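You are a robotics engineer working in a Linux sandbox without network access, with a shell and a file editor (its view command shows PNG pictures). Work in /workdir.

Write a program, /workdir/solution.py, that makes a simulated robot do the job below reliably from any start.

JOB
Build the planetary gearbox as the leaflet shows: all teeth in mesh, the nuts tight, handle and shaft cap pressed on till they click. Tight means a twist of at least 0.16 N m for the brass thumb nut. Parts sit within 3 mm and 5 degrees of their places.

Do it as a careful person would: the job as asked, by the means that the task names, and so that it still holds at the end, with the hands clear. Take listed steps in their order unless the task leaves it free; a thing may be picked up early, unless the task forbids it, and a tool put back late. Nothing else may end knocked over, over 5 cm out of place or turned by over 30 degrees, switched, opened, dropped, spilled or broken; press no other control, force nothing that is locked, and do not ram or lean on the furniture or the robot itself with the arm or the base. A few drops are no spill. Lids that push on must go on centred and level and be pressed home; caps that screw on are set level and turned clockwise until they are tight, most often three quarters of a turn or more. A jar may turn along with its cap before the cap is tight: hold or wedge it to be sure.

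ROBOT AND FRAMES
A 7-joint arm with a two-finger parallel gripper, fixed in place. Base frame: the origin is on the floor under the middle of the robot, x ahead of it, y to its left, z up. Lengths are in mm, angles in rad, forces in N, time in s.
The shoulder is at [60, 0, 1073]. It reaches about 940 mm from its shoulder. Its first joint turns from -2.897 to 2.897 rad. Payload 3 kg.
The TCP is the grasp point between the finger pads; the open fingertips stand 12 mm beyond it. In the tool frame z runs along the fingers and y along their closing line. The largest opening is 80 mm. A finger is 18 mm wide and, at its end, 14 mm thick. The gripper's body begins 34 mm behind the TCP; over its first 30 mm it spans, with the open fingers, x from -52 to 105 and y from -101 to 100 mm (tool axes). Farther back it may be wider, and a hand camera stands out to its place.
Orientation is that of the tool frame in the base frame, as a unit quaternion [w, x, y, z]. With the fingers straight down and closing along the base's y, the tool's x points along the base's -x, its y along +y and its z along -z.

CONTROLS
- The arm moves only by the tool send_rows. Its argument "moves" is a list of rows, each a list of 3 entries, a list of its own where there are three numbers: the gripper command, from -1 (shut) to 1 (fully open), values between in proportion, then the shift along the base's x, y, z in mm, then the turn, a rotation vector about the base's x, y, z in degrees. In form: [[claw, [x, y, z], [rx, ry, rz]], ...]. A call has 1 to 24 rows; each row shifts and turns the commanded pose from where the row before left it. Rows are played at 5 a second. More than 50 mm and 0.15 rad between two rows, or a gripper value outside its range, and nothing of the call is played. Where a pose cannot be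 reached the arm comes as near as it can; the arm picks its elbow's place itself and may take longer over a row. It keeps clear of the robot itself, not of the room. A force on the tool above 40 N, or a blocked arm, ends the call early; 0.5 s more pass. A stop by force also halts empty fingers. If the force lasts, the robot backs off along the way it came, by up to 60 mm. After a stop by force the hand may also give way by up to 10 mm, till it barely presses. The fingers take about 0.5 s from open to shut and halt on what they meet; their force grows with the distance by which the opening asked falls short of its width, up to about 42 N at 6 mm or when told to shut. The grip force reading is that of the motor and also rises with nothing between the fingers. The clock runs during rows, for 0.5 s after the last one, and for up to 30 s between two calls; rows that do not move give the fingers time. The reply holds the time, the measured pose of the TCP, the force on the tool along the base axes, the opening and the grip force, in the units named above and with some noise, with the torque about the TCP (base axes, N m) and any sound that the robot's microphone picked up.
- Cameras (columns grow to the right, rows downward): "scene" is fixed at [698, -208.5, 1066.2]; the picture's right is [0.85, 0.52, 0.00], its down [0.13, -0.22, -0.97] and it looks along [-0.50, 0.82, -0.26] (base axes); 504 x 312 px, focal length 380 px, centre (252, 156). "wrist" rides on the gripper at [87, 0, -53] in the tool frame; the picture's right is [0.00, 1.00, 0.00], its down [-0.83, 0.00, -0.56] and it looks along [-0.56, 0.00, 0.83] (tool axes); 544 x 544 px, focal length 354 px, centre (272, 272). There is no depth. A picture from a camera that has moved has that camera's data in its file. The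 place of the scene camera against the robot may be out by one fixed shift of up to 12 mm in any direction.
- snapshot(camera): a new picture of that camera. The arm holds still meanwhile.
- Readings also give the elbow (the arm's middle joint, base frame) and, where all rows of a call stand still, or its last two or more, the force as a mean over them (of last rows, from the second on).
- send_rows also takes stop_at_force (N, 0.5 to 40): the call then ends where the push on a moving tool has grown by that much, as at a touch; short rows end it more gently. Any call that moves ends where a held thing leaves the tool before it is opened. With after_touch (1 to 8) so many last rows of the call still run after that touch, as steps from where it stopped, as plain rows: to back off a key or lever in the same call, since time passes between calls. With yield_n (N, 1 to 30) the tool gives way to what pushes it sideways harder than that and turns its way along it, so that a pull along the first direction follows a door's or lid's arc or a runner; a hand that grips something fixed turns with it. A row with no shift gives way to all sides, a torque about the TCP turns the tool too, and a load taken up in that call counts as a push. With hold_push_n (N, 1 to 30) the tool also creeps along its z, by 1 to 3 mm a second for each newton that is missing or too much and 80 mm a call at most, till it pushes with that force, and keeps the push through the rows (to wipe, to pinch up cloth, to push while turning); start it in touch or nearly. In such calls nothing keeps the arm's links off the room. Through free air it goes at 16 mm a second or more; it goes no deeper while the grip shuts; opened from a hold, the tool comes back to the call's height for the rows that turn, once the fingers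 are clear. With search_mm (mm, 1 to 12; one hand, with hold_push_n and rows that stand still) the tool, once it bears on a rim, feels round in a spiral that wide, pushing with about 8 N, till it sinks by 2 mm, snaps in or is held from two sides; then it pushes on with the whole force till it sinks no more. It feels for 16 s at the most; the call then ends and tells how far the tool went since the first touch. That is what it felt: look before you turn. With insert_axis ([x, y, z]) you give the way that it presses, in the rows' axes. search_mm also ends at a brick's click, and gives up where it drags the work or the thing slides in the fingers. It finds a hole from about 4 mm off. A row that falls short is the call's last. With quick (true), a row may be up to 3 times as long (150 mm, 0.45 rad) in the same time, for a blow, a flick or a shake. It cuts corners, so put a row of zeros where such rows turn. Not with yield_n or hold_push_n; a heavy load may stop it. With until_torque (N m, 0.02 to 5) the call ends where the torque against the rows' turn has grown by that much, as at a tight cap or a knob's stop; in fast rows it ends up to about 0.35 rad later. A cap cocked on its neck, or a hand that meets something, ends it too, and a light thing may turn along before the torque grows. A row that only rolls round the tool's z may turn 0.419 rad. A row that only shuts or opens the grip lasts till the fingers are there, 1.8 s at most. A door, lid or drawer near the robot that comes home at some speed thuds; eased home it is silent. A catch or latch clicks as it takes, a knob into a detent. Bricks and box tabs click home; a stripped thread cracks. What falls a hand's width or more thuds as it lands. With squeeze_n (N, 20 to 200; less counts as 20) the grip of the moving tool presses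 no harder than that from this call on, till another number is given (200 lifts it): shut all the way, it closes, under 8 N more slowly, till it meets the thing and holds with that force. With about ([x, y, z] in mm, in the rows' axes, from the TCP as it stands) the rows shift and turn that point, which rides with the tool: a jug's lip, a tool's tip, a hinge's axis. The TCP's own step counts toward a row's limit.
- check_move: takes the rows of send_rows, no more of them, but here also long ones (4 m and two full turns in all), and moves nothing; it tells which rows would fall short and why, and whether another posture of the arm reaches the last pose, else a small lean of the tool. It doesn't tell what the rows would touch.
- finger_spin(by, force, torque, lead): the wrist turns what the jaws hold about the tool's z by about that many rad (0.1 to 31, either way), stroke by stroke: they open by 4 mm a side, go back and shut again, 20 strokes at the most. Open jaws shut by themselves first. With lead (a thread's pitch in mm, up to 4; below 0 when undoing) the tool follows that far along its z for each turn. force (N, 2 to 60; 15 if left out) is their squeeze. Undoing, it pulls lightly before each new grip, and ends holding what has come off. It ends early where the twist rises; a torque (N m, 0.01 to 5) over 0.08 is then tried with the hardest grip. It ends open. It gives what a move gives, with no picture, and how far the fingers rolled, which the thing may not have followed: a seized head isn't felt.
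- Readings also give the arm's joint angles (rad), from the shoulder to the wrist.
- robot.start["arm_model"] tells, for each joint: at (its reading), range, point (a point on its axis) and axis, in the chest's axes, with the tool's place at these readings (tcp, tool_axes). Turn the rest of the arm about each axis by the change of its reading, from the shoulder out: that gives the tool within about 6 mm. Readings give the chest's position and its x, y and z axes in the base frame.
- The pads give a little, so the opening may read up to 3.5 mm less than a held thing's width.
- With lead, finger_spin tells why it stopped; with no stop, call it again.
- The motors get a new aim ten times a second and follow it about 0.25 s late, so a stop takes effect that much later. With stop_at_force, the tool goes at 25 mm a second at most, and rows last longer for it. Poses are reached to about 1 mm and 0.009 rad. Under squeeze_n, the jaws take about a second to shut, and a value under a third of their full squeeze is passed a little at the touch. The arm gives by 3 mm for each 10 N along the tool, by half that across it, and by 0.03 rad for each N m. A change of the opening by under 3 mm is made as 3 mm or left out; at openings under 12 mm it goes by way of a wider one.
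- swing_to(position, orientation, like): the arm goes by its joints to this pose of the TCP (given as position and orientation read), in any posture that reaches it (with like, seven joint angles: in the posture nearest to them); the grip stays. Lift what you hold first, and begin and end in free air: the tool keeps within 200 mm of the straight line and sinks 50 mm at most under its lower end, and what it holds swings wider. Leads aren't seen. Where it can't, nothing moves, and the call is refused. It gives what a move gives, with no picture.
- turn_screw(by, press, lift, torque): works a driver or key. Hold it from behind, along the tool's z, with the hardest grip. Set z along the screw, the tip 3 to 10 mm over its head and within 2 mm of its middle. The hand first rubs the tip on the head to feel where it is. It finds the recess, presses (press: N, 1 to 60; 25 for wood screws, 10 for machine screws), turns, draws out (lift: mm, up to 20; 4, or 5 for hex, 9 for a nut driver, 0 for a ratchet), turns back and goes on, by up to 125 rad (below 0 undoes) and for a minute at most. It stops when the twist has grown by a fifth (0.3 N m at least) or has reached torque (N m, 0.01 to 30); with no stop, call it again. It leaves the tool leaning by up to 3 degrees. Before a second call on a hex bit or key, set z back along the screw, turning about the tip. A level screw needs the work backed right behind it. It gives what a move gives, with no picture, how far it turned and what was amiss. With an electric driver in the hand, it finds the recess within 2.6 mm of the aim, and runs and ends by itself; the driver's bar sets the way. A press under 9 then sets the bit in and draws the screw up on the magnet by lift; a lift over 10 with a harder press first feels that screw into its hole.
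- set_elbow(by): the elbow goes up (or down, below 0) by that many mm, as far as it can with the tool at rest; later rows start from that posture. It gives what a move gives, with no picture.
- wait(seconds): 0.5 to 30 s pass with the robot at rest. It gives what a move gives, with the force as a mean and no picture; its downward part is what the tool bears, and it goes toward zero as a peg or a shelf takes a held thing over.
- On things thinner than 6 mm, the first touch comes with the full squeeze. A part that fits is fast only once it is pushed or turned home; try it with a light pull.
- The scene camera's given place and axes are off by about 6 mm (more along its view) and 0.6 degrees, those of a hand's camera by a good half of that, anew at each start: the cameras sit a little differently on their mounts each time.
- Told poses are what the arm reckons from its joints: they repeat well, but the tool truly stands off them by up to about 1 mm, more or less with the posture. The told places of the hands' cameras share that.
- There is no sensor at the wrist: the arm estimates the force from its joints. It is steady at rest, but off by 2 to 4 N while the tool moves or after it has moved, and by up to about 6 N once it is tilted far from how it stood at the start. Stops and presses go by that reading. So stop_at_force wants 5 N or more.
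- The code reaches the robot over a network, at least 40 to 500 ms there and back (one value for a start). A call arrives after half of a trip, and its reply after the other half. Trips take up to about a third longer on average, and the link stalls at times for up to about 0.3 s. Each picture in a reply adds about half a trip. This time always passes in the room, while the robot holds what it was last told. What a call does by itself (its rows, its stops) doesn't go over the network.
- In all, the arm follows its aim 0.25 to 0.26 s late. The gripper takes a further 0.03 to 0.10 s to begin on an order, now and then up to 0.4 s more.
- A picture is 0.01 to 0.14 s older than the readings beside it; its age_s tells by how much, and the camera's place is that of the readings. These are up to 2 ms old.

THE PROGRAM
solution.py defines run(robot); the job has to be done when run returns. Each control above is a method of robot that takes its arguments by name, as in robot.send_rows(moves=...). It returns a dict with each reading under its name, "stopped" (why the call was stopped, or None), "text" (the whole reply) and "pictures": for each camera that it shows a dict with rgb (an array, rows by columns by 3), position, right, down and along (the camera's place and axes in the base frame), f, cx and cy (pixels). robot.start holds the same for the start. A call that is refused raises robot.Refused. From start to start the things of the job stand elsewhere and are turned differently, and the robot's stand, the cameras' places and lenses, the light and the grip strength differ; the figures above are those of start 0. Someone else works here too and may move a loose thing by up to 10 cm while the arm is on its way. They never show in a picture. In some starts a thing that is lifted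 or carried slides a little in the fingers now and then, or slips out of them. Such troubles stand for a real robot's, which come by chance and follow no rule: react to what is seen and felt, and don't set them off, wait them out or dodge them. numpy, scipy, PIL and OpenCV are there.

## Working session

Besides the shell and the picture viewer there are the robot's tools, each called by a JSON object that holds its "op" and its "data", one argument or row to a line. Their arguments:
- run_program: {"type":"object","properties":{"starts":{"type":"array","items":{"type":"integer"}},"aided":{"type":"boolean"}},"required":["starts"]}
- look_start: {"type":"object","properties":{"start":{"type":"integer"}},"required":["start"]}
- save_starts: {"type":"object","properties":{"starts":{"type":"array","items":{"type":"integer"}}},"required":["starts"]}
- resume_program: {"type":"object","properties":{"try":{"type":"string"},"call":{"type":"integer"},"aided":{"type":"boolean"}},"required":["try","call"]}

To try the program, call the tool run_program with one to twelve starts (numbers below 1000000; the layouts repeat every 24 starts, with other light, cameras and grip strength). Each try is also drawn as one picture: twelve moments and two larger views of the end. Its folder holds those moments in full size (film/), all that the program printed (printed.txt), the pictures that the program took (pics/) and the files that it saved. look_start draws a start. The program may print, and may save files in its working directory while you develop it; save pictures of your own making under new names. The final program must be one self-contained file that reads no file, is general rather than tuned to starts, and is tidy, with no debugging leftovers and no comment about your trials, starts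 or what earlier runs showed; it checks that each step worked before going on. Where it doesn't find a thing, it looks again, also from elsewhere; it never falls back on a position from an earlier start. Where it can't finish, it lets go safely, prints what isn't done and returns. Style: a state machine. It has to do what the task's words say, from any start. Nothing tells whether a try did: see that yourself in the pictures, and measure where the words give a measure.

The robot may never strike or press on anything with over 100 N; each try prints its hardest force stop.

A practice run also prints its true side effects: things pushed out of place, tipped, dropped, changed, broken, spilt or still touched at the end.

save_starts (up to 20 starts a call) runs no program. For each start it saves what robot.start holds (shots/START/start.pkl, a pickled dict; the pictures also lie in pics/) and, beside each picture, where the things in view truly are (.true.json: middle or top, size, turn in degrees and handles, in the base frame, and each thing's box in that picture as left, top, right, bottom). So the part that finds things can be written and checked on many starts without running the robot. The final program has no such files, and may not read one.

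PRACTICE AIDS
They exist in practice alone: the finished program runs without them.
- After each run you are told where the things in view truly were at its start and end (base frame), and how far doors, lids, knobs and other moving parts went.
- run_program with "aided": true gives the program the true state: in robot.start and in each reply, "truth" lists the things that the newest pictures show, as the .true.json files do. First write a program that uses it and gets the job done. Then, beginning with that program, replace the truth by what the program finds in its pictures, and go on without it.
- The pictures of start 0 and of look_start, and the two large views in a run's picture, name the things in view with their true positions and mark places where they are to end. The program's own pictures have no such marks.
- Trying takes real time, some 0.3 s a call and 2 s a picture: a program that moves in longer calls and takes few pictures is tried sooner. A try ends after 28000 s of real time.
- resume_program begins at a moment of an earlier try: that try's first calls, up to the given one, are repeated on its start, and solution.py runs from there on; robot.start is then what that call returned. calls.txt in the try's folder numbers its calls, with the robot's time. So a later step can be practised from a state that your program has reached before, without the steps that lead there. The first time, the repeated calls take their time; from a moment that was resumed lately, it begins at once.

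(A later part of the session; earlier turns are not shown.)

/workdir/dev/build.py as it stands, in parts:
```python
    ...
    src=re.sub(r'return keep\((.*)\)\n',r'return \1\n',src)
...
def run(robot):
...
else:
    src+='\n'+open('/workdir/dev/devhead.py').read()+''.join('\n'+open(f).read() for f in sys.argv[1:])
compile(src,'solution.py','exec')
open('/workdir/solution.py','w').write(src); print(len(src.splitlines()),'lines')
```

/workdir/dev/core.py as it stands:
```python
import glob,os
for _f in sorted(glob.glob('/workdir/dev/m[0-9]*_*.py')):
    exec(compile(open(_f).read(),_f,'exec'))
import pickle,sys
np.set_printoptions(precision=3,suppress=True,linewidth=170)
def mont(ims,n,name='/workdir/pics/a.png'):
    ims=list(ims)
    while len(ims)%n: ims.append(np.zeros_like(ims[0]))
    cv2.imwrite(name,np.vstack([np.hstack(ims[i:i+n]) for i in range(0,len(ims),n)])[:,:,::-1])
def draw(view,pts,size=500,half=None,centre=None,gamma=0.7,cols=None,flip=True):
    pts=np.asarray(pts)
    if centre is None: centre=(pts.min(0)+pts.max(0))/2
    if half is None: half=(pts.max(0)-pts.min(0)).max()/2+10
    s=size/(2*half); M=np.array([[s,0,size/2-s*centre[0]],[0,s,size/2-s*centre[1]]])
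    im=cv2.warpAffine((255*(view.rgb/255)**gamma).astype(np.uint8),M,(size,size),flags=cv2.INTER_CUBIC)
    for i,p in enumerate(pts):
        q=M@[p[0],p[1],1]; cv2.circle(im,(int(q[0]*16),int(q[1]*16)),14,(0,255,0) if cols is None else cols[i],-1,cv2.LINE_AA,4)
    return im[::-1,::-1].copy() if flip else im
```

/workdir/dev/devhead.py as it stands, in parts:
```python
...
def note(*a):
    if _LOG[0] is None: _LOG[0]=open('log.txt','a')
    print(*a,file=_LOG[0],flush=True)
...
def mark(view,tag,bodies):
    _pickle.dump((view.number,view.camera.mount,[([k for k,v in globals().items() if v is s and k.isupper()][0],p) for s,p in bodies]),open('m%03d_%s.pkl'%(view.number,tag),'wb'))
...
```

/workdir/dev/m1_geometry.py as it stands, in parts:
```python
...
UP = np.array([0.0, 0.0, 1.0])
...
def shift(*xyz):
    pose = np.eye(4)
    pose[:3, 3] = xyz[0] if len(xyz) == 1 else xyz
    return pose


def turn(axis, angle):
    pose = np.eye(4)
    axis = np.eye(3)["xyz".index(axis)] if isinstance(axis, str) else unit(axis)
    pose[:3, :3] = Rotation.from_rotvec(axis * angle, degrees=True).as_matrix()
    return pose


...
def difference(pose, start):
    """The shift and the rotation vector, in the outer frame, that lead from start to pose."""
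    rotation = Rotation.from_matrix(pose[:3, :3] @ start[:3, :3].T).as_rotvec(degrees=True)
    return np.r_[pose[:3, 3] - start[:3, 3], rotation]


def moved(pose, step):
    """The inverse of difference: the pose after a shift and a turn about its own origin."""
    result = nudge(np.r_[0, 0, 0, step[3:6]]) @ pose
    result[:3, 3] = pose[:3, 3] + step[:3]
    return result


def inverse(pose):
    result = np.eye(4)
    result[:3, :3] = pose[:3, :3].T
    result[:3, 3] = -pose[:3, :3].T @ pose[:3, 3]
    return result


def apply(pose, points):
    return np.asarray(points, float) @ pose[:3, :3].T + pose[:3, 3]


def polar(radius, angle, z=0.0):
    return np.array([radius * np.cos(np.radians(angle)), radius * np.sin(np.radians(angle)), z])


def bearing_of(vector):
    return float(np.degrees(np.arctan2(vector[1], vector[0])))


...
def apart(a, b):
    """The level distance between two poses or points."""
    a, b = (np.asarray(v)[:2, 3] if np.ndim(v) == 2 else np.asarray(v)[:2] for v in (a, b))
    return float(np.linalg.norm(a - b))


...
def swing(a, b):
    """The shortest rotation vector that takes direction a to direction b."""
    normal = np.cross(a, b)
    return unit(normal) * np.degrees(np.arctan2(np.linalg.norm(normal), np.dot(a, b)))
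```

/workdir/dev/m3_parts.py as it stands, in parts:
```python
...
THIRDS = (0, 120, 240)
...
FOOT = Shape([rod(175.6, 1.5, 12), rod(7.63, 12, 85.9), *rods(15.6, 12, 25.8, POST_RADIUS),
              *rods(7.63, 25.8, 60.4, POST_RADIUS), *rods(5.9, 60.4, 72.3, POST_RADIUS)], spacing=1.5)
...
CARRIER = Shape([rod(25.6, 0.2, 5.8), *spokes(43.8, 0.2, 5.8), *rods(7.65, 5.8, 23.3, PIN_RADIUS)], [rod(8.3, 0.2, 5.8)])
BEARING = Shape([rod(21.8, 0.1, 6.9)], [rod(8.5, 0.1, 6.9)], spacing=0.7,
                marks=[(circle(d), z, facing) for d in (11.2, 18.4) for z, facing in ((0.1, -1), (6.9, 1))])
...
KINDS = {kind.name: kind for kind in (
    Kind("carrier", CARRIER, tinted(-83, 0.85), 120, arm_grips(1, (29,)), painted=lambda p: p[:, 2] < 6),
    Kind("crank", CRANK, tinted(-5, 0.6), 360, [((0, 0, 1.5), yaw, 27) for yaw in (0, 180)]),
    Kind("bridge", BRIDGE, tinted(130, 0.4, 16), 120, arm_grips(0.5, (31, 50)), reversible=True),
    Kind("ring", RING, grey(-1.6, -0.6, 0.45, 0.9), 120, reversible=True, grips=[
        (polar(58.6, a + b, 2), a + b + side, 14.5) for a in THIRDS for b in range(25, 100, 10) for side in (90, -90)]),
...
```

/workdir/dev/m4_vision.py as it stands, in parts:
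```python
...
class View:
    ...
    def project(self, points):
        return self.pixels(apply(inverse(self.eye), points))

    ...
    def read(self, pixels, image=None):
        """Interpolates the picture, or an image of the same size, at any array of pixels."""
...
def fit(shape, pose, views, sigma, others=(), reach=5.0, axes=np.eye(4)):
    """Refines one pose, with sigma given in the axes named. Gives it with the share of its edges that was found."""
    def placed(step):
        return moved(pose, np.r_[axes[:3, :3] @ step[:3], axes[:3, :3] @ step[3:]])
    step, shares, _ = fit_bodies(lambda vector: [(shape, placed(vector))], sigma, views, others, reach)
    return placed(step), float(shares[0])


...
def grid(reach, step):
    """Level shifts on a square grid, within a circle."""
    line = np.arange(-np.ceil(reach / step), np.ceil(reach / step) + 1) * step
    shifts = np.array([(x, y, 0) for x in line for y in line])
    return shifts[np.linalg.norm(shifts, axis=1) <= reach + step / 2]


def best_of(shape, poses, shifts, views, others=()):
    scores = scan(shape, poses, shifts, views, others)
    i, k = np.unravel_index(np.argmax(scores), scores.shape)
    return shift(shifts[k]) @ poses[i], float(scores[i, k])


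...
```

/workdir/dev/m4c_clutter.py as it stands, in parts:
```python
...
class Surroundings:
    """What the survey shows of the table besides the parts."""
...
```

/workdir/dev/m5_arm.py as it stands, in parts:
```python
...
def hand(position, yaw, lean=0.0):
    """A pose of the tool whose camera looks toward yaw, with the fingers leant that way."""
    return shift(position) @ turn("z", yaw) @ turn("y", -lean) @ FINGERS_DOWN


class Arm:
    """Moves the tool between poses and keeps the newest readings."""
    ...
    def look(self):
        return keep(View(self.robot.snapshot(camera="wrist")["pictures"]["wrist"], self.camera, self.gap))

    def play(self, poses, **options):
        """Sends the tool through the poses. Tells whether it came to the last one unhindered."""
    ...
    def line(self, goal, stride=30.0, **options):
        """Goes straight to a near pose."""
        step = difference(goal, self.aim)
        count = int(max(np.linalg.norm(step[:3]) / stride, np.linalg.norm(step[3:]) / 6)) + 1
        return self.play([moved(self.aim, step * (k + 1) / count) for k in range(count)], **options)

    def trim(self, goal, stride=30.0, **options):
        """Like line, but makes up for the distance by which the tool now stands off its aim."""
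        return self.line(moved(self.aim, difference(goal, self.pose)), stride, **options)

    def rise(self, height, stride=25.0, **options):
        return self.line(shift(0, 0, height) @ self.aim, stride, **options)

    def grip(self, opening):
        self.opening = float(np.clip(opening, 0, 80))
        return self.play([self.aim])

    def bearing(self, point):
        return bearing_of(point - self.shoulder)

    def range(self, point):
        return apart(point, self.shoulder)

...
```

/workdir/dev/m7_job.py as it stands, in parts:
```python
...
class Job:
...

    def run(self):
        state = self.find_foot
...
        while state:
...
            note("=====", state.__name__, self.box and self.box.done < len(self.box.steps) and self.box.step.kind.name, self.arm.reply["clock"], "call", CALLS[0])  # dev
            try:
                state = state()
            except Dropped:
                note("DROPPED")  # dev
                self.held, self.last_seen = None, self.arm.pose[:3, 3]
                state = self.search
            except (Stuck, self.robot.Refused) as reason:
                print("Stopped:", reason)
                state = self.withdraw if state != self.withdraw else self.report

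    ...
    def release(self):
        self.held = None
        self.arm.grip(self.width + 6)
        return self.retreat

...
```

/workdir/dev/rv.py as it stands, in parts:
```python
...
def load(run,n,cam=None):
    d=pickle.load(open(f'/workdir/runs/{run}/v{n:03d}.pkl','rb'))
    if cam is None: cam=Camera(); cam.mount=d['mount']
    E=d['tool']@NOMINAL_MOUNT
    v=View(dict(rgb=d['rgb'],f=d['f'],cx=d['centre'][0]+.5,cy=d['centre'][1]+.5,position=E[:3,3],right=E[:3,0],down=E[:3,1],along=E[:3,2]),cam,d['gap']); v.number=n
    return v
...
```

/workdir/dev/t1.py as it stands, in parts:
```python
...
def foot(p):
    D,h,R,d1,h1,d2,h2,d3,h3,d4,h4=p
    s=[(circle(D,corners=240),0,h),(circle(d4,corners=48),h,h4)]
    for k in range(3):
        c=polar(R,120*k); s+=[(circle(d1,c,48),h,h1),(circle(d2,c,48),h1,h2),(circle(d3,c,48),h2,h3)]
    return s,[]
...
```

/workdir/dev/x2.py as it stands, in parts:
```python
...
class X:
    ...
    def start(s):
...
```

```bash
cd /workdir
cat >> dev/devhead.py <<'E'
CALLS=[0]
class _Counted:
    def __init__(s,robot): s._r=robot; s.start=robot.start; s.Refused=robot.Refused
    def __getattr__(s,name):
        f=getattr(s._r,name)
        def g(**k):
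            r=f(**k); CALLS[0]+=1; return r
        return g
def _named():
    d={'S'+k:v for k,v in globals().items() if isinstance(v,Shape) and k.isupper()}; d.update({'K'+k:v for k,v in KINDS.items()}); return d
def checkpoint(job,state):
    ids={id(v):k for k,v in _named().items()}; ids[id(job.robot)]='robot'
    if job.room is not None and not getattr(job.room,'_saved',0):
        _pickle.dump(job.room.__dict__,open('room.pkl','wb')); job.room._saved=1
    if job.room is not None: ids[id(job.room)]='room'
    classes={id(v):'C'+k for k,v in globals().items() if isinstance(v,type)}
    class P(_pickle.Pickler):
        def persistent_id(s,o): return ids.get(id(o)) or (classes.get(id(o)) if isinstance(o,type) and o.__module__==Job.__module__ else None)
    reply=job.arm.reply; job.arm.reply={k:v for k,v in reply.items() if k not in('pictures','truth')}
    try: P(open('c%04d_%s.pkl'%(CALLS[0],state.__name__),'wb')).dump(({k:v for k,v in job.__dict__.items() if not callable(v) or k=='robot'},state.__name__,len(VIEWS)))
    except Exception as e: note('no checkpoint',e)
    job.arm.reply=reply
def restore(robot,run,call,state=None):
    import glob
    names=_named(); names['robot']=robot
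    room=Surroundings.__new__(Surroundings); room.__dict__=_pickle.load(open(f'/workdir/runs/{run}/room.pkl','rb')); room._saved=0; names['room']=room
    class U(_pickle.Unpickler):
        def persistent_load(s,k): return globals()[k[1:]] if k[0]=='C' else names[k]
    import os
    f=sorted(glob.glob(f'/workdir/runs/{run}/c{call:04d}_{state or "*"}.pkl'),key=os.path.getmtime)[0]
    d,name,views=U(open(f,'rb')).load()
    job=Job.__new__(Job)
    try: Job.__init__(job,type('R',(),{'start':dict(d['arm'].reply,arm_model={'point':[[60,0,0]]})})())
    except Exception as e: pass
    job.__dict__.update(d); CALLS[0]=call; VIEWS[:]=[0]*views
    return job,getattr(job,name)
def run(robot):
    Job(_Counted(robot)).run()
E
python - <<'E'
def sub(f,a,b):
    s=open(f).read(); assert s.count(a)==1,(f,a,s.count(a)); open(f,'w').write(s.replace(a,b))
sub('/workdir/dev/m7_job.py','''    def run(self):
        state = self.find_foot
        while state:
''','''    def run(self):
        state = self.find_foot
        state = getattr(self, "first", state)  # dev
        while state:
            checkpoint(self, state)  # dev
''')
sub('/workdir/dev/m7_job.py','''self.arm.reply["clock"])  # dev''','''self.arm.reply["clock"], "call", CALLS[0])  # dev''')
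sub('/workdir/dev/build.py','''else:
    src+=''','''elif sys.argv[1:2]==['resume']:
    src+='\\n'+open('/workdir/dev/devhead.py').read()+f\'\'\'
def run(robot):
    job,job.first=restore(_Counted(robot),{sys.argv[2]!r},{int(sys.argv[3])})
    experiment(job)
def experiment(job): job.run()
\'\'\'+''.join('\\n'+open(f).read() for f in sys.argv[4:])
else:
    src+=''')
s=open('/workdir/dev/devhead.py').read()
E
sed -i 's/    job,job.first=restore(\(.*\))$/    job,first=restore(\1); job.first=first/' dev/build.py; cat dev/build.py; grep -n -B3 -A3 " 204.2 s" runs/008_start3/calls.txt
cat > dev/x5.py <<'E'
def run(robot):
    robot.start['arm_model']={'point':[[60,0,0]]}; robot.start.setdefault('chest position',[0,0,1073])
    arm=Arm(robot); arm.opening=0
    arm.camera.mount=_pickle.load(open('/workdir/runs/008_start3/v038.pkl','rb'))['mount']
    arm.look()
    arm.grip(28); arm.look()
    arm.rise(30,10); arm.look()
E
python dev/build.py dev/x5.py
```

```text
"""build.py [extra.py ...] -> /workdir/solution.py (dev build);  build.py final -> clean build"""
import glob,sys,re
final=sys.argv[1:]==['final']
src=''.join(open(f).read() for f in sorted(glob.glob('/workdir/dev/m[0-9]*_*.py')))
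if final:
    src=''.join(l for l in src.splitlines(True) if not l.rstrip().endswith('# dev'))
    src=re.sub(r'return keep\((.*)\)\n',r'return \1\n',src)
elif sys.argv[1:2]==['resume']:
    src+='\n'+open('/workdir/dev/devhead.py').read()+f'''
def run(robot):
    job,first=restore(_Counted(robot),{sys.argv[2]!r},{int(sys.argv[3])}); job.first=first
    experiment(job)
def experiment(job): job.run()
'''+''.join('\n'+open(f).read() for f in sys.argv[4:])
else:
    src+='\n'+open('/workdir/dev/devhead.py').read()+''.join('\n'+open(f).read() for f in sys.argv[1:])
compile(src,'solution.py','exec')
open('/workdir/solution.py','w').write(src); print(len(src.splitlines()),'lines')
117-117 198.6 s send_rows
118-118 200.8 s send_rows
119-119 202.6 s send_rows
120:120 204.2 s send_rows
121-121 205.6 s send_rows
122-122 205.7 s snapshot
123-123 206.7 s send_rows
1916 lines
```

{"op": "resume_program", "data": {
  "try": "008_start3",
  "call": 120
}}

```text
start 3: the program ran to its end; ended at 208 s after 5 calls; force stops 0; side effects: none; picture: runs/010_start3/film.png
truly, at the start (base frame, mm): gearbox foot middle [491.0, 598.0, 783.0], turned 53.0 degrees; thrust collar middle [248.0, 583.0, 752.0], turned 166.0 degrees; planet carrier middle [368.0, 705.0, 760.0], turned 122.0 degrees; ring gear middle [256.0, 844.0, 755.0], turned 145.0 degrees; planet bearing middle [158.0, 780.0, 755.0], turned -45.0 degrees; planet gear middle [91.0, 747.0, 760.0], turned -19.0 degrees; planet bearing middle [197.0, 741.0, 755.0], turned -45.0 degrees; planet gear middle [168.0, 677.0, 760.0], turned -45.0 degrees; planet bearing middle [235.0, 702.0, 755.0], turned -45.0 degrees; planet gear middle [221.0, 624.0, 760.0], turned -45.0 degrees; sun gear middle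 [675.0, 543.0, 773.0], turned 140.0 degrees; gearbox bridge middle [731.0, 402.0, 758.0], turned -41.0 degrees; spacer sleeve middle [552.0, 335.0, 755.0], turned -135.0 degrees; spacer sleeve middle [591.0, 459.0, 755.0], turned 74.0 degrees; spacer sleeve middle [497.0, 394.0, 755.0], turned 125.0 degrees; gearbox crank middle [668.0, 287.0, 760.0], turned -41.0 degrees
truly, at the end (base frame, mm): gearbox foot middle [491.0, 598.0, 783.0], turned 53.0 degrees; thrust collar middle [491.0, 598.0, 756.0], turned -5.0 degrees; planet carrier middle [497.0, 594.0, 773.0], turned 48.0 degrees; ring gear middle [256.0, 844.0, 755.0], turned 145.0 degrees; planet gear middle [91.0, 747.0, 760.0], turned -19.0 degrees; planet bearing middle [498.0, 634.0, 782.0], turned -78.0 degrees; planet gear middle [168.0, 677.0, 760.0], turned -45.0 degrees; planet bearing middle [235.0, 702.0, 755.0], turned -45.0 degrees; planet gear middle [221.0, 624.0, 760.0], turned -45.0 degrees; sun gear middle [675.0, 543.0, 773.0], turned 140.0 degrees; gearbox bridge middle [731.0, 402.0, 758.0], turned -41.0 degrees; spacer sleeve middle [552.0, 335.0, 755.0], turned -135.0 degrees; spacer sleeve middle [591.0, 459.0, 755.0], turned 74.0 degrees; spacer sleeve middle [497.0, 394.0, 755.0], turned 125.0 degrees; gearbox crank middle [668.0, 287.0, 760.0], turned -41.0 degrees; brass thumb nut middle [493.0, 310.0, 754.0], turned -149.0 degrees
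```

```bash
cd /workdir; R=$(ls -t runs | head -1); echo $R; cat runs/$R/log.txt | cut -c1-160; python dev/rv.py $R 0 1 2 -w; python - <<E
exec(open('/workdir/dev/rv.py').read().split("if __name__")[0])
ims=[]
for n in range(3):
    v=load('$R',n); ims.append(draw(v,np.array([[-99,-99]]),520,half=140,centre=v.project(apply(v.tool,[0,0,12+(30 if n==2 else 0)]))))
mont(ims,3)
E
```

```text
010_start3
VIEW 0
send_rows {} t206.1 p[495.2, 636.0, 785.4] F[0.0, -1.1, 1.1] T[0.1, 0.06, -0.07] gap27.7 q7 0.15 mean force: [-0.02, -1.06, 1.1]
   miss [ 0.2 -0.4  1.   0.   0.   0. ]
VIEW 1
send_rows {} t207.7 p[494.8, 632.4, 806.8] F[-0.9, 1.4, 1.8] T[-0.16, -0.09, -0.12] gap27.7 q7 0.15 
   miss [ 0.6   3.2   9.6   0.61 -0.2   0.  ]
VIEW 2
```

View /workdir/pics/a.png

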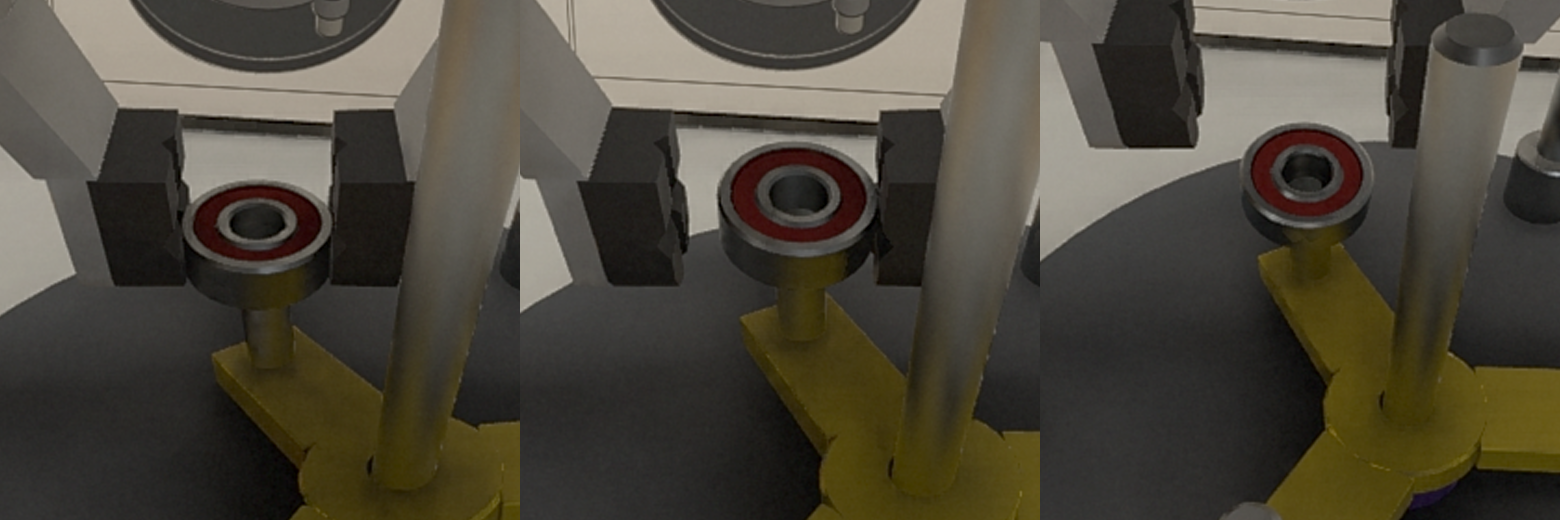

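```bash
cd /workdir
cat > dev/x5.py <<'E'
def run(robot):
    robot.start['arm_model']={'point':[[60,0,0]]}; robot.start.setdefault('chest position',[0,0,1073])
    arm=Arm(robot); arm.opening=0
    arm.rise(40,10)
    P=arm.aim.copy(); b=arm.bearing(P[:3,3]); R=turn('z',b)[:3,:3]
    def go(tag,*pts):
        arm.play([shift(R@np.array(p,float))@P for p in pts])
        d=difference(arm.pose,P); note('H',tag,pts[-1],'at',(R.T@d[:3]).round(2),'err',(R.T@d[:3]-pts[-1]).round(2),(R.T@d[3:]).round(2))
    for k in range(2): go('still',(0,0,0))
    for y in list(np.arange(1,7)*.4)+list(2.4-np.arange(1,9)*.4): go('tan',(0,round(y,2),0))
    go('zero',(0,0,0))
    for x in list(np.arange(1,6)*.4)+list(2-np.arange(1,8)*.4): go('rad',(round(x,2),0,0))
    for k in range(4):
        go('same',(0,4,8),(0,2.7,6),(0,1.3,4),(0,0,2),(0,0,0))
    for z in (-1,-2,-3,-4): go('down',(0,0,z))
    for k in range(3):
        go('up',(0,0,8)); go('dn',(0,0,6),(0,0,4),(0,0,2),(0,0,0))
    for k in range(3):
        go('other',(0,-4,8),(0,-2.7,6),(0,-1.3,4),(0,0,2),(0,0,0))
E
python dev/build.py dev/x5.py
```

```text
1928 lines
```

{"op": "resume_program", "data": {
  "try": "008_start3",
  "call": 117
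}}

```text
start 3: the program ran to its end; ended at 245 s after 47 calls; force stops 0; side effects: gear bearing1 is still touched; picture: runs/011_start3/film.png
truly, at the start (base frame, mm): gearbox foot middle [491.0, 598.0, 783.0], turned 53.0 degrees; thrust collar middle [248.0, 583.0, 752.0], turned 166.0 degrees; planet carrier middle [368.0, 705.0, 760.0], turned 122.0 degrees; ring gear middle [256.0, 844.0, 755.0], turned 145.0 degrees; planet bearing middle [158.0, 780.0, 755.0], turned -45.0 degrees; planet gear middle [91.0, 747.0, 760.0], turned -19.0 degrees; planet bearing middle [197.0, 741.0, 755.0], turned -45.0 degrees; planet gear middle [168.0, 677.0, 760.0], turned -45.0 degrees; planet bearing middle [235.0, 702.0, 755.0], turned -45.0 degrees; planet gear middle [221.0, 624.0, 760.0], turned -45.0 degrees; sun gear middle [675.0, 543.0, 773.0], turned 140.0 degrees; gearbox bridge middle [731.0, 402.0, 758.0], turned -41.0 degrees; spacer sleeve middle [552.0, 335.0, 755.0], turned -135.0 degrees; spacer sleeve middle [591.0, 459.0, 755.0], turned 74.0 degrees; spacer sleeve middle [497.0, 394.0, 755.0], turned 125.0 degrees; gearbox crank middle [668.0, 287.0, 760.0], turned -41.0 degrees
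truly, at the end (base frame, mm): gearbox foot middle [491.0, 598.0, 783.0], turned 53.0 degrees; planet carrier middle [497.0, 594.0, 772.0], turned 53.0 degrees; ring gear middle [256.0, 844.0, 755.0], turned 145.0 degrees; planet gear middle [91.0, 747.0, 760.0], turned -19.0 degrees; planet bearing middle [496.0, 634.0, 832.0], turned -75.0 degrees; planet gear middle [168.0, 677.0, 760.0], turned -45.0 degrees; planet bearing middle [235.0, 702.0, 755.0], turned -45.0 degrees; planet gear middle [221.0, 624.0, 760.0], turned -45.0 degrees; sun gear middle [675.0, 543.0, 773.0], turned 140.0 degrees; gearbox bridge middle [731.0, 402.0, 758.0], turned -41.0 degrees; spacer sleeve middle [552.0, 335.0, 755.0], turned -135.0 degrees; spacer sleeve middle [591.0, 459.0, 755.0], turned 74.0 degrees; spacer sleeve middle [497.0, 394.0, 755.0], turned 125.0 degrees; gearbox crank middle [668.0, 287.0, 760.0], turned -41.0 degrees; brass thumb nut middle [493.0, 310.0, 754.0], turned -149.0 degrees; brass thumb nut middle [565.0, 378.0, 754.0], turned -145.0 degrees
```

```bash
cd /workdir; R=$(ls -t runs | head -1); grep "^H" runs/$R/log.txt | sed 's/np.float64//g'
```

```text
H still (0, 0, 0) at [-0.05 -0.28 -0.1 ] err [-0.05 -0.28 -0.1 ] [0. 0. 0.]
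H still (0, 0, 0) at [-0.05 -0.28 -0.2 ] err [-0.05 -0.28 -0.2 ] [0. 0. 0.]
H tan (0, (0.4), 0) at [-0.05 -0.28 -0.2 ] err [-0.05 -0.68 -0.2 ] [0. 0. 0.]
H tan (0, (0.8), 0) at [-0.05 -0.28 -0.2 ] err [-0.05 -1.08 -0.2 ] [0. 0. 0.]
H tan (0, (1.2), 0) at [-0.21  1.19 -0.2 ] err [-0.21 -0.01 -0.2 ] [0. 0. 0.]
H tan (0, (1.6), 0) at [-0.29  1.13 -0.2 ] err [-0.29 -0.47 -0.2 ] [0. 0. 0.]
H tan (0, (2.0), 0) at [-0.29  1.13 -0.2 ] err [-0.29 -0.87 -0.2 ] [0. 0. 0.]
H tan (0, (2.4), 0) at [ 0.42  1.86 -0.3 ] err [ 0.42 -0.54 -0.3 ] [0. 0. 0.]
H tan (0, (2.0), 0) at [ 0.34  1.81 -0.3 ] err [ 0.34 -0.19 -0.3 ] [0. 0. 0.]
H tan (0, (1.6), 0) at [-0.13  1.25 -0.1 ] err [-0.13 -0.35 -0.1 ] [0. 0. 0.]
H tan (0, (1.2), 0) at [-0.13  1.25  0.  ] err [-0.13  0.05  0.  ] [0. 0. 0.]
H tan (0, (0.8), 0) at [-0.13  1.25 -0.1 ] err [-0.13  0.45 -0.1 ] [0. 0. 0.]
H tan (0, (0.4), 0) at [ 0.28 -0.41 -0.3 ] err [ 0.28 -0.81 -0.3 ] [0. 0. 0.]
H tan (0, (-0.0), 0) at [ 0.23 -0.33 -0.3 ] err [ 0.23 -0.33 -0.3 ] [0. 0. 0.]
H tan (0, (-0.4), 0) at [ 0.23 -0.33 -0.3 ] err [ 0.23  0.07 -0.3 ] [0. 0. 0.]
H tan (0, (-0.8), 0) at [ 0.23 -0.33 -0.3 ] err [ 0.23  0.47 -0.3 ] [0. 0. 0.]
H zero (0, 0, 0) at [ 0.23 -0.33 -0.3 ] err [ 0.23 -0.33 -0.3 ] [0. 0. 0.]
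H rad ((0.4), 0, 0) at [ 0.23 -0.33 -0.3 ] err [-0.17 -0.33 -0.3 ] [0. 0. 0.]
H rad ((0.8), 0, 0) at [ 0.23 -0.33 -0.3 ] err [-0.57 -0.33 -0.3 ] [0. 0. 0.]
H rad ((1.2), 0, 0) at [ 1.52  0.08 -0.3 ] err [ 0.32  0.08 -0.3 ] [0. 0. 0.]
H rad ((1.6), 0, 0) at [ 1.58 -0.01 -0.2 ] err [-0.02 -0.01 -0.2 ] [0. 0. 0.]
H rad ((2.0), 0, 0) at [ 1.58 -0.01 -0.2 ] err [-0.42 -0.01 -0.2 ] [0. 0. 0.]
H rad ((1.6), 0, 0) at [ 1.58 -0.01 -0.2 ] err [-0.02 -0.01 -0.2 ] [0. 0. 0.]
H rad ((1.2), 0, 0) at [ 1.58 -0.01 -0.2 ] err [ 0.38 -0.01 -0.2 ] [0. 0. 0.]
H rad ((0.8), 0, 0) at [ 1.58 -0.01 -0.2 ] err [ 0.78 -0.01 -0.2 ] [0. 0. 0.]
H rad ((0.4), 0, 0) at [0.44 0.42 0.  ] err [0.04 0.42 0.  ] [0. 0. 0.]
H rad ((0.0), 0, 0) at [-0.02 -0.5  -0.4 ] err [-0.02 -0.5  -0.4 ] [0. 0. 0.]
H rad ((-0.4), 0, 0) at [ 0.06 -0.44 -0.4 ] err [ 0.46 -0.44 -0.4 ] [0. 0. 0.]
H rad ((-0.8), 0, 0) at [-0.75  0.21 -0.2 ] err [ 0.05  0.21 -0.2 ] [0. 0. 0.]
H same (0, 0, 0) at [ 0.45 -0.3   0.1 ] err [ 0.45 -0.3   0.1 ] [0. 0. 0.]
H same (0, 0, 0) at [ 0.56 -0.1   0.2 ] err [ 0.56 -0.1   0.2 ] [0. 0. 0.]
H same (0, 0, 0) at [ 0.5  -0.38 -0.4 ] err [ 0.5  -0.38 -0.4 ] [0. 0. 0.]
H same (0, 0, 0) at [ 0.92 -0.1  -0.5 ] err [ 0.92 -0.1  -0.5 ] [0. 0. 0.]
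H down (0, 0, -1) at [ 0.83  0.21 -1.5 ] err [ 0.83  0.21 -0.5 ] [0. 0. 0.]
H down (0, 0, -2) at [ 0.89  0.12 -2.7 ] err [ 0.89  0.12 -0.7 ] [0. 0. 0.]
H down (0, 0, -3) at [ 0.92 -0.1  -3.7 ] err [ 0.92 -0.1  -0.7 ] [0. 0. 0.]
H down (0, 0, -4) at [ 0.92 -0.1  -3.8 ] err [ 0.92 -0.1   0.2 ] [0. 0. 0.]
H up (0, 0, 8) at [ 0.7  -0.13  7.6 ] err [ 0.7  -0.13 -0.4 ] [0. 0. 0.]
H dn (0, 0, 0) at [ 0.97 -0.18  0.1 ] err [ 0.97 -0.18  0.1 ] [0. 0. 0.]
H up (0, 0, 8) at [ 0.7  -0.13  7.4 ] err [ 0.7  -0.13 -0.6 ] [0. 0. 0.]
H dn (0, 0, 0) at [ 0.89 -0.24  0.1 ] err [ 0.89 -0.24  0.1 ] [0. 0. 0.]
H up (0, 0, 8) at [ 0.64 -0.41  7.1 ] err [ 0.64 -0.41 -0.9 ] [0. 0. 0.]
H dn (0, 0, 0) at [ 0.9 -0.6 -0.1] err [ 0.9 -0.6 -0.1] [0. 0. 0.]
H other (0, 0, 0) at [ 0.78 -0.43 -0.1 ] err [ 0.78 -0.43 -0.1 ] [0. 0. 0.]
H other (0, 0, 0) at [ 0.26 -0.55 -0.2 ] err [ 0.26 -0.55 -0.2 ] [0. 0. 0.]
H other (0, 0, 0) at [ 0.54 -0.6   0.  ] err [ 0.54 -0.6   0.  ] [0. 0. 0.]
```

```bash
cd /workdir
cat > dev/x5.py <<'E'
def run(robot):
    robot.start['arm_model']={'point':[[60,0,0]]}; robot.start.setdefault('chest position',[0,0,1073])
    arm=Arm(robot); arm.opening=0
    n,mount,bodies=_pickle.load(open('/workdir/runs/008_start3/m038_align.pkl','rb'))
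    arm.camera.mount=mount; foot,_,car,b=[p for _,p in bodies]
    held=inverse(_pickle.load(open('/workdir/runs/008_start3/v038.pkl','rb'))['tool'])@b
    def measure(tag):
        v=arm.look(); B=v.tool@held
        c,s=fit(CARRIER,car,[v],[1,1,1,4,4,3],[(FOOT,foot),(BEARING,B)],6)
        B,s2=fit(BEARING,B,[v],[1,1,3,3,3,.01],[(FOOT,foot),(CARRIER,c)],6)
        pin=apply(c,[36,0,24]); k=np.argmin([apart(apply(c,polar(36,a,24)),B) for a in THIRDS]); pin=apply(c,polar(36,THIRDS[k],24))
        R=turn('z',bearing_of(pin-foot[:3,3]))[:3,:3]
        note('M',tag,'carrier',(R.T@difference(c,car)[:3]).round(2),(R.T@difference(c,car)[3:]).round(1),round(s,2),'bearing-pin top',(R.T@(B[:3,3]-pin)).round(2),'tilt',(R.T@swing(UP,B[:3,2])).round(1),round(s2,2),arm.force)
        mark(v,'x',[(FOOT,foot),(CARRIER,c),(BEARING,B)])
        return pin,B,R
    pin,B,R=measure('start')
    goal=moved(shift(pin-B[:3,3])@B,np.r_[0,0,0,swing(B[:3,2],UP)])@inverse(inverse(arm.pose)@B)
    for k in range(12):
        arm.trim(shift(0,0,3 if k%2 else 1.5)@goal)
        if apart(arm.pose,goal)<0.22: break
    measure('hover %d'%k)
    for z in (0,-1.3,-2.6,-3.9):
        arm.line(shift(0,0,goal[2,3]+z-arm.pose[2,3])@arm.aim); measure(z)
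    arm.grip(26); measure('open')
    arm.rise(25,10); arm.look()
E
python dev/build.py dev/x5.py
```

```text
1934 lines
```

{"op": "resume_program", "data": {
  "try": "008_start3",
  "call": 117
}}

```text
start 3: the program ran to its end; ended at 217 s after 26 calls; force stops 0; side effects: none; picture: runs/012_start3/film.png
truly, at the start (base frame, mm): gearbox foot middle [491.0, 598.0, 783.0], turned 53.0 degrees; thrust collar middle [248.0, 583.0, 752.0], turned 166.0 degrees; planet carrier middle [368.0, 705.0, 760.0], turned 122.0 degrees; ring gear middle [256.0, 844.0, 755.0], turned 145.0 degrees; planet bearing middle [158.0, 780.0, 755.0], turned -45.0 degrees; planet gear middle [91.0, 747.0, 760.0], turned -19.0 degrees; planet bearing middle [197.0, 741.0, 755.0], turned -45.0 degrees; planet gear middle [168.0, 677.0, 760.0], turned -45.0 degrees; planet bearing middle [235.0, 702.0, 755.0], turned -45.0 degrees; planet gear middle [221.0, 624.0, 760.0], turned -45.0 degrees; sun gear middle [675.0, 543.0, 773.0], turned 140.0 degrees; gearbox bridge middle [731.0, 402.0, 758.0], turned -41.0 degrees; spacer sleeve middle [552.0, 335.0, 755.0], turned -135.0 degrees; spacer sleeve middle [591.0, 459.0, 755.0], turned 74.0 degrees; spacer sleeve middle [497.0, 394.0, 755.0], turned 125.0 degrees; gearbox crank middle [668.0, 287.0, 760.0], turned -41.0 degrees
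truly, at the end (base frame, mm): gearbox foot middle [491.0, 598.0, 783.0], turned 53.0 degrees; planet carrier middle [497.0, 593.0, 772.0], turned 53.0 degrees; ring gear middle [256.0, 844.0, 755.0], turned 145.0 degrees; planet gear middle [91.0, 747.0, 760.0], turned -19.0 degrees; planet bearing middle [495.0, 633.0, 785.0], turned -75.0 degrees; planet gear middle [168.0, 677.0, 760.0], turned -45.0 degrees; planet bearing middle [235.0, 702.0, 755.0], turned -45.0 degrees; planet gear middle [221.0, 624.0, 760.0], turned -45.0 degrees; sun gear middle [675.0, 543.0, 773.0], turned 140.0 degrees; gearbox bridge middle [731.0, 402.0, 758.0], turned -41.0 degrees; spacer sleeve middle [552.0, 335.0, 755.0], turned -135.0 degrees; spacer sleeve middle [591.0, 459.0, 755.0], turned 74.0 degrees; spacer sleeve middle [497.0, 394.0, 755.0], turned 125.0 degrees; gearbox crank middle [668.0, 287.0, 760.0], turned -41.0 degrees; brass thumb nut middle [493.0, 310.0, 754.0], turned -149.0 degrees; brass thumb nut middle [565.0, 378.0, 754.0], turned -145.0 degrees
```

```bash
cd /workdir; R=$(ls -t runs | head -1); grep "^M" runs/$R/log.txt | sed 's/np.float64//g'; python dev/rv.py $R 1 2 3 4 5 7 -n
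```

```text
M start carrier [-0.06  0.01  0.21] [-0.1 -0.2  0.1] 0.72 bearing-pin top [ 0.07 -0.13  4.37] tilt [0.2 0.3 0. ] 0.73 [-1.5  0.   1.7]
M hover 11 carrier [ 0.07 -0.06  0.31] [-0.1 -0.2  0. ] 0.71 bearing-pin top [-0.12 -0.21  2.5 ] tilt [0.2 0.2 0. ] 0.74 [0.5 0.4 1.4]
M 0 carrier [0.1  0.17 0.07] [-0.1 -0.3  0. ] 0.7 bearing-pin top [-0.21 -0.2  -0.34] tilt [0.1 0.2 0. ] 0.73 [-1.4  0.7  1.1]
M -1.3 carrier [-0.21 -0.11  0.09] [-0.  -0.2  0.1] 0.69 bearing-pin top [-0.09 -0.15 -1.59] tilt [0.1 0.2 0. ] 0.73 [-1.3  0.8  1.4]
M -2.6 carrier [-0.44  0.04  0.24] [-0.2  0.7 -0.1] 0.68 bearing-pin top [ 0.04 -0.26 -1.81] tilt [0.1 0.1 0. ] 0.73 [-0.9  1.5  1.5]
M -3.9 carrier [-0.51  0.3   0.44] [-0.3  2.6 -0.4] 0.68 bearing-pin top [-0.03 -0.27 -1.84] tilt [0.1 0.1 0. ] 0.73 [-1.4  1.8  1. ]
M open carrier [-0.5   0.24  0.25] [ 0.   0.7 -0.3] 0.67 bearing-pin top [ 0.09 -0.19 -2.23] tilt [-0.3 -3.3  0. ] 0.74 [-1.8  0.2  2. ]
```

View /workdir/pics/a.png

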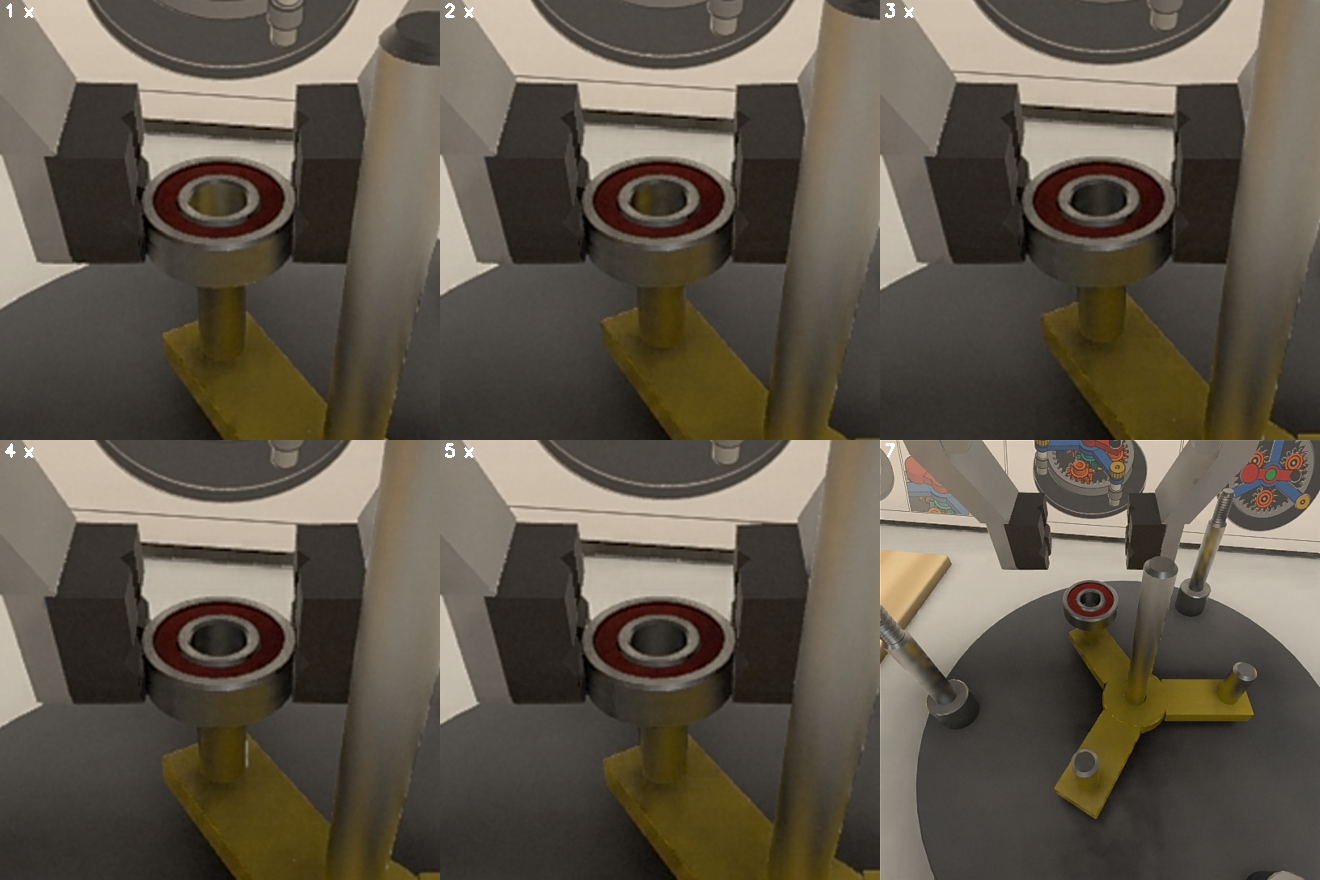

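```bash
cd /workdir; tail -n 2 runs/012_start3/calls.txt; cat > dev/x5.py <<'E'
def run(robot):
    robot.start['arm_model']={'point':[[60,0,0]]}; robot.start.setdefault('chest position',[0,0,1073])
    arm=Arm(robot); arm.opening=26
    n,mount,bodies=_pickle.load(open('/workdir/runs/012_start3/m001_x.pkl','rb'))
    arm.camera.mount=mount; foot,car,b=[p for _,p in bodies]
    st=dict(c=car,B=shift(0,0,-4.5)@b)
    def measure(tag):
        v=arm.look()
        cs=[moved(car,np.r_[0,0,0,R0@[0,a,0]]) for a in range(-2,14)]
        c,_=best_of(CARRIER,cs,grid(1,.5),[v],[(FOOT,foot)])
        c,s=fit(CARRIER,c,[v],[1,1,1,2,2,3],[(FOOT,foot),(BEARING,st['B'])],4)
        k=np.argmin([apart(apply(c,polar(36,a,24)),b) for a in THIRDS]); pin=c@shift(polar(36,THIRDS[k],24))
        B,_=best_of(BEARING,[pin],np.outer(np.arange(-19,0,.5),pin[:3,2]),[v],[(FOOT,foot),(CARRIER,c)])
        B,s2=fit(BEARING,B,[v],[.3,.3,1,3,3,.01],[(FOOT,foot),(CARRIER,c)],3); st['B']=B
        note('M',tag,'z',arm.pose[2,3],'carrier',(R0.T@difference(c,car)[:3]).round(2),(R0.T@difference(c,car)[3:]).round(1),round(s,2),'bearing-pin top',(inverse(pin)@B)[:3,3].round(2),'tilt',(R0.T@swing(UP,B[:3,2])).round(1),round(s2,2),arm.force)
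        mark(v,'x',[(FOOT,foot),(CARRIER,c),(BEARING,B)])
    R0=turn('z',bearing_of(b[:3,3]-foot[:3,3]))[:3,:3]
    top=b[:3,3]*[1,1,0]+[0,0,foot[2,3]+49]
    goal=hand(top+12*UP,bearing_of(b[:3,3]-foot[:3,3]))
    arm.opening=12; arm.line(shift(0,0,8)@goal); arm.trim(shift(0,0,2)@goal); measure('hover')
    for k in range(14):
        ok=arm.rise(-2,1); measure(k)
        if arm.force[2]>26 or not ok: break
    arm.rise(35,10); arm.grip(60); measure('end')
E
python dev/build.py dev/x5.py
```

```text
142 216.6 s send_rows
143 216.7 s snapshot
1933 lines
```

{"op": "resume_program", "data": {
  "try": "012_start3",
  "call": 143
}}

```text
start 3: the program ran to its end; ended at 238 s after 26 calls; force stops 0; side effects: none; picture: runs/013_start3/film.png
truly, at the start (base frame, mm): gearbox foot middle [491.0, 598.0, 783.0], turned 53.0 degrees; thrust collar middle [248.0, 583.0, 752.0], turned 166.0 degrees; planet carrier middle [368.0, 705.0, 760.0], turned 122.0 degrees; ring gear middle [256.0, 844.0, 755.0], turned 145.0 degrees; planet bearing middle [158.0, 780.0, 755.0], turned -45.0 degrees; planet gear middle [91.0, 747.0, 760.0], turned -19.0 degrees; planet bearing middle [197.0, 741.0, 755.0], turned -45.0 degrees; planet gear middle [168.0, 677.0, 760.0], turned -45.0 degrees; planet bearing middle [235.0, 702.0, 755.0], turned -45.0 degrees; planet gear middle [221.0, 624.0, 760.0], turned -45.0 degrees; sun gear middle [675.0, 543.0, 773.0], turned 140.0 degrees; gearbox bridge middle [731.0, 402.0, 758.0], turned -41.0 degrees; spacer sleeve middle [552.0, 335.0, 755.0], turned -135.0 degrees; spacer sleeve middle [591.0, 459.0, 755.0], turned 74.0 degrees; spacer sleeve middle [497.0, 394.0, 755.0], turned 125.0 degrees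; gearbox crank middle [668.0, 287.0, 760.0], turned -41.0 degrees
truly, at the end (base frame, mm): gearbox foot middle [491.0, 598.0, 783.0], turned 53.0 degrees; thrust collar middle [491.0, 598.0, 756.0], turned -6.0 degrees; planet carrier middle [496.0, 593.0, 772.0], turned 50.0 degrees; ring gear middle [256.0, 844.0, 755.0], turned 145.0 degrees; planet gear middle [91.0, 747.0, 760.0], turned -19.0 degrees; planet bearing middle [497.0, 633.0, 783.0], turned -75.0 degrees; planet gear middle [168.0, 677.0, 760.0], turned -45.0 degrees; planet bearing middle [235.0, 702.0, 755.0], turned -45.0 degrees; planet gear middle [221.0, 624.0, 760.0], turned -45.0 degrees; sun gear middle [675.0, 543.0, 773.0], turned 140.0 degrees; gearbox bridge middle [731.0, 402.0, 758.0], turned -41.0 degrees; spacer sleeve middle [552.0, 335.0, 755.0], turned -135.0 degrees; spacer sleeve middle [591.0, 459.0, 755.0], turned 74.0 degrees; spacer sleeve middle [497.0, 394.0, 755.0], turned 125.0 degrees; gearbox crank middle [668.0, 287.0, 760.0], turned -41.0 degrees; brass thumb nut middle [493.0, 310.0, 754.0], turned -149.0 degrees
```

```bash
cd /workdir; R=$(ls -t runs | head -1); echo $R; grep "^M" runs/$R/log.txt | sed 's/np.float64//g'; python dev/rv.py $R 0 3 5 7 9 $(ls runs/$R/v*.pkl | tail -1 | sed 's/.*v0*//;s/.pkl//') -n
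```

```text
013_start3
M hover z 803.0 carrier [-0.73  0.46 -0.13] [ 0.2  0.9 -0.4] 0.78 bearing-pin top [-0.03  0.05 -2.29] tilt [-1.4 -1.9  0. ] 0.59 [-0.3  1.3  1.1]
M 0 z 799.9 carrier [-0.7   0.28 -0.05] [ 0.2  1.5 -0.4] 0.79 bearing-pin top [-0.01  0.06 -2.29] tilt [-1.1 -1.5  0. ] 0.61 [-0.9 -0.1  1.1]
M 1 z 797.9 carrier [-0.6   0.48  0.53] [-0.   4.7 -0.4] 0.76 bearing-pin top [-0.02  0.17 -2.43] tilt [-0.7  1.1  0. ] 0.6 [0.1 1.2 0.1]
M 2 z 796.2 carrier [-0.5   0.24  1.53] [ 0.2  9.1 -0.3] 0.78 bearing-pin top [ 0.02  0.03 -2.38] tilt [0.3 5.7 0. ] 0.7 [0.1 0.8 1. ]
M 3 z 794.3 carrier [-0.79  0.16  1.8 ] [ 0.3 10.9  0.1] 0.75 bearing-pin top [-0.05  0.05 -2.94] tilt [0.6 9.  0. ] 0.53 [-0.7 -0.5  1.5]
M 4 z 793.5 carrier [-0.82  0.05  1.98] [ 0.3 12.3 -0.1] 0.75 bearing-pin top [-0.05  0.03 -3.12] tilt [0.4 8.8 0. ] 0.42 [-1.6 -0.8  2.8]
M 5 z 792.7 carrier [-1.01  0.32  2.13] [ 0.4 13.2 -0.4] 0.74 bearing-pin top [ 0.02  0.05 -4.45] tilt [-1.8 12.2  0. ] 0.44 [-3.1 -2.1  6.4]
M 6 z 792.4 carrier [-0.88  0.27  2.15] [ 0.3 13.1 -1. ] 0.6 bearing-pin top [ 0.04 -0.01 -3.36] tilt [ 0.6 11.5  0. ] 0.35 [-4.2 -4.   9.3]
M 7 z 791.6 carrier [-0.45  0.2   2.16] [ 0.2 12.7 -1.2] 0.54 bearing-pin top [ 0.03  0.21 -5.68] tilt [-1.2 12.6  0. ] 0.47 [-2.5 -2.8 11. ]
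M 8 z 791.5 carrier [-0.13 -0.68  0.04] [-1.8 10.5 -0.3] 0.33 bearing-pin top [-0.01  0.22 -2.44] tilt [-4.3 10.9  0. ] 0.4 [-3.4 -4.2 14.3]
M 9 z 791.5 carrier [ 0.6  -0.44 -0.37] [-1.8  8.4 -1. ] 0.31 bearing-pin top [-0.03  0.09 -4.86] tilt [-3.  5.  0.] 0.38 [-4.5 -6.  17.7]
M end z 816.6 carrier [-0.61  0.38 -0.08] [ 0.1  0.3 -2.7] 0.78 bearing-pin top [ 0.1  -0.1  -3.71] tilt [ 0.3 -7.8  0. ] 0.65 [-1.6 -0.8  1.6]
```

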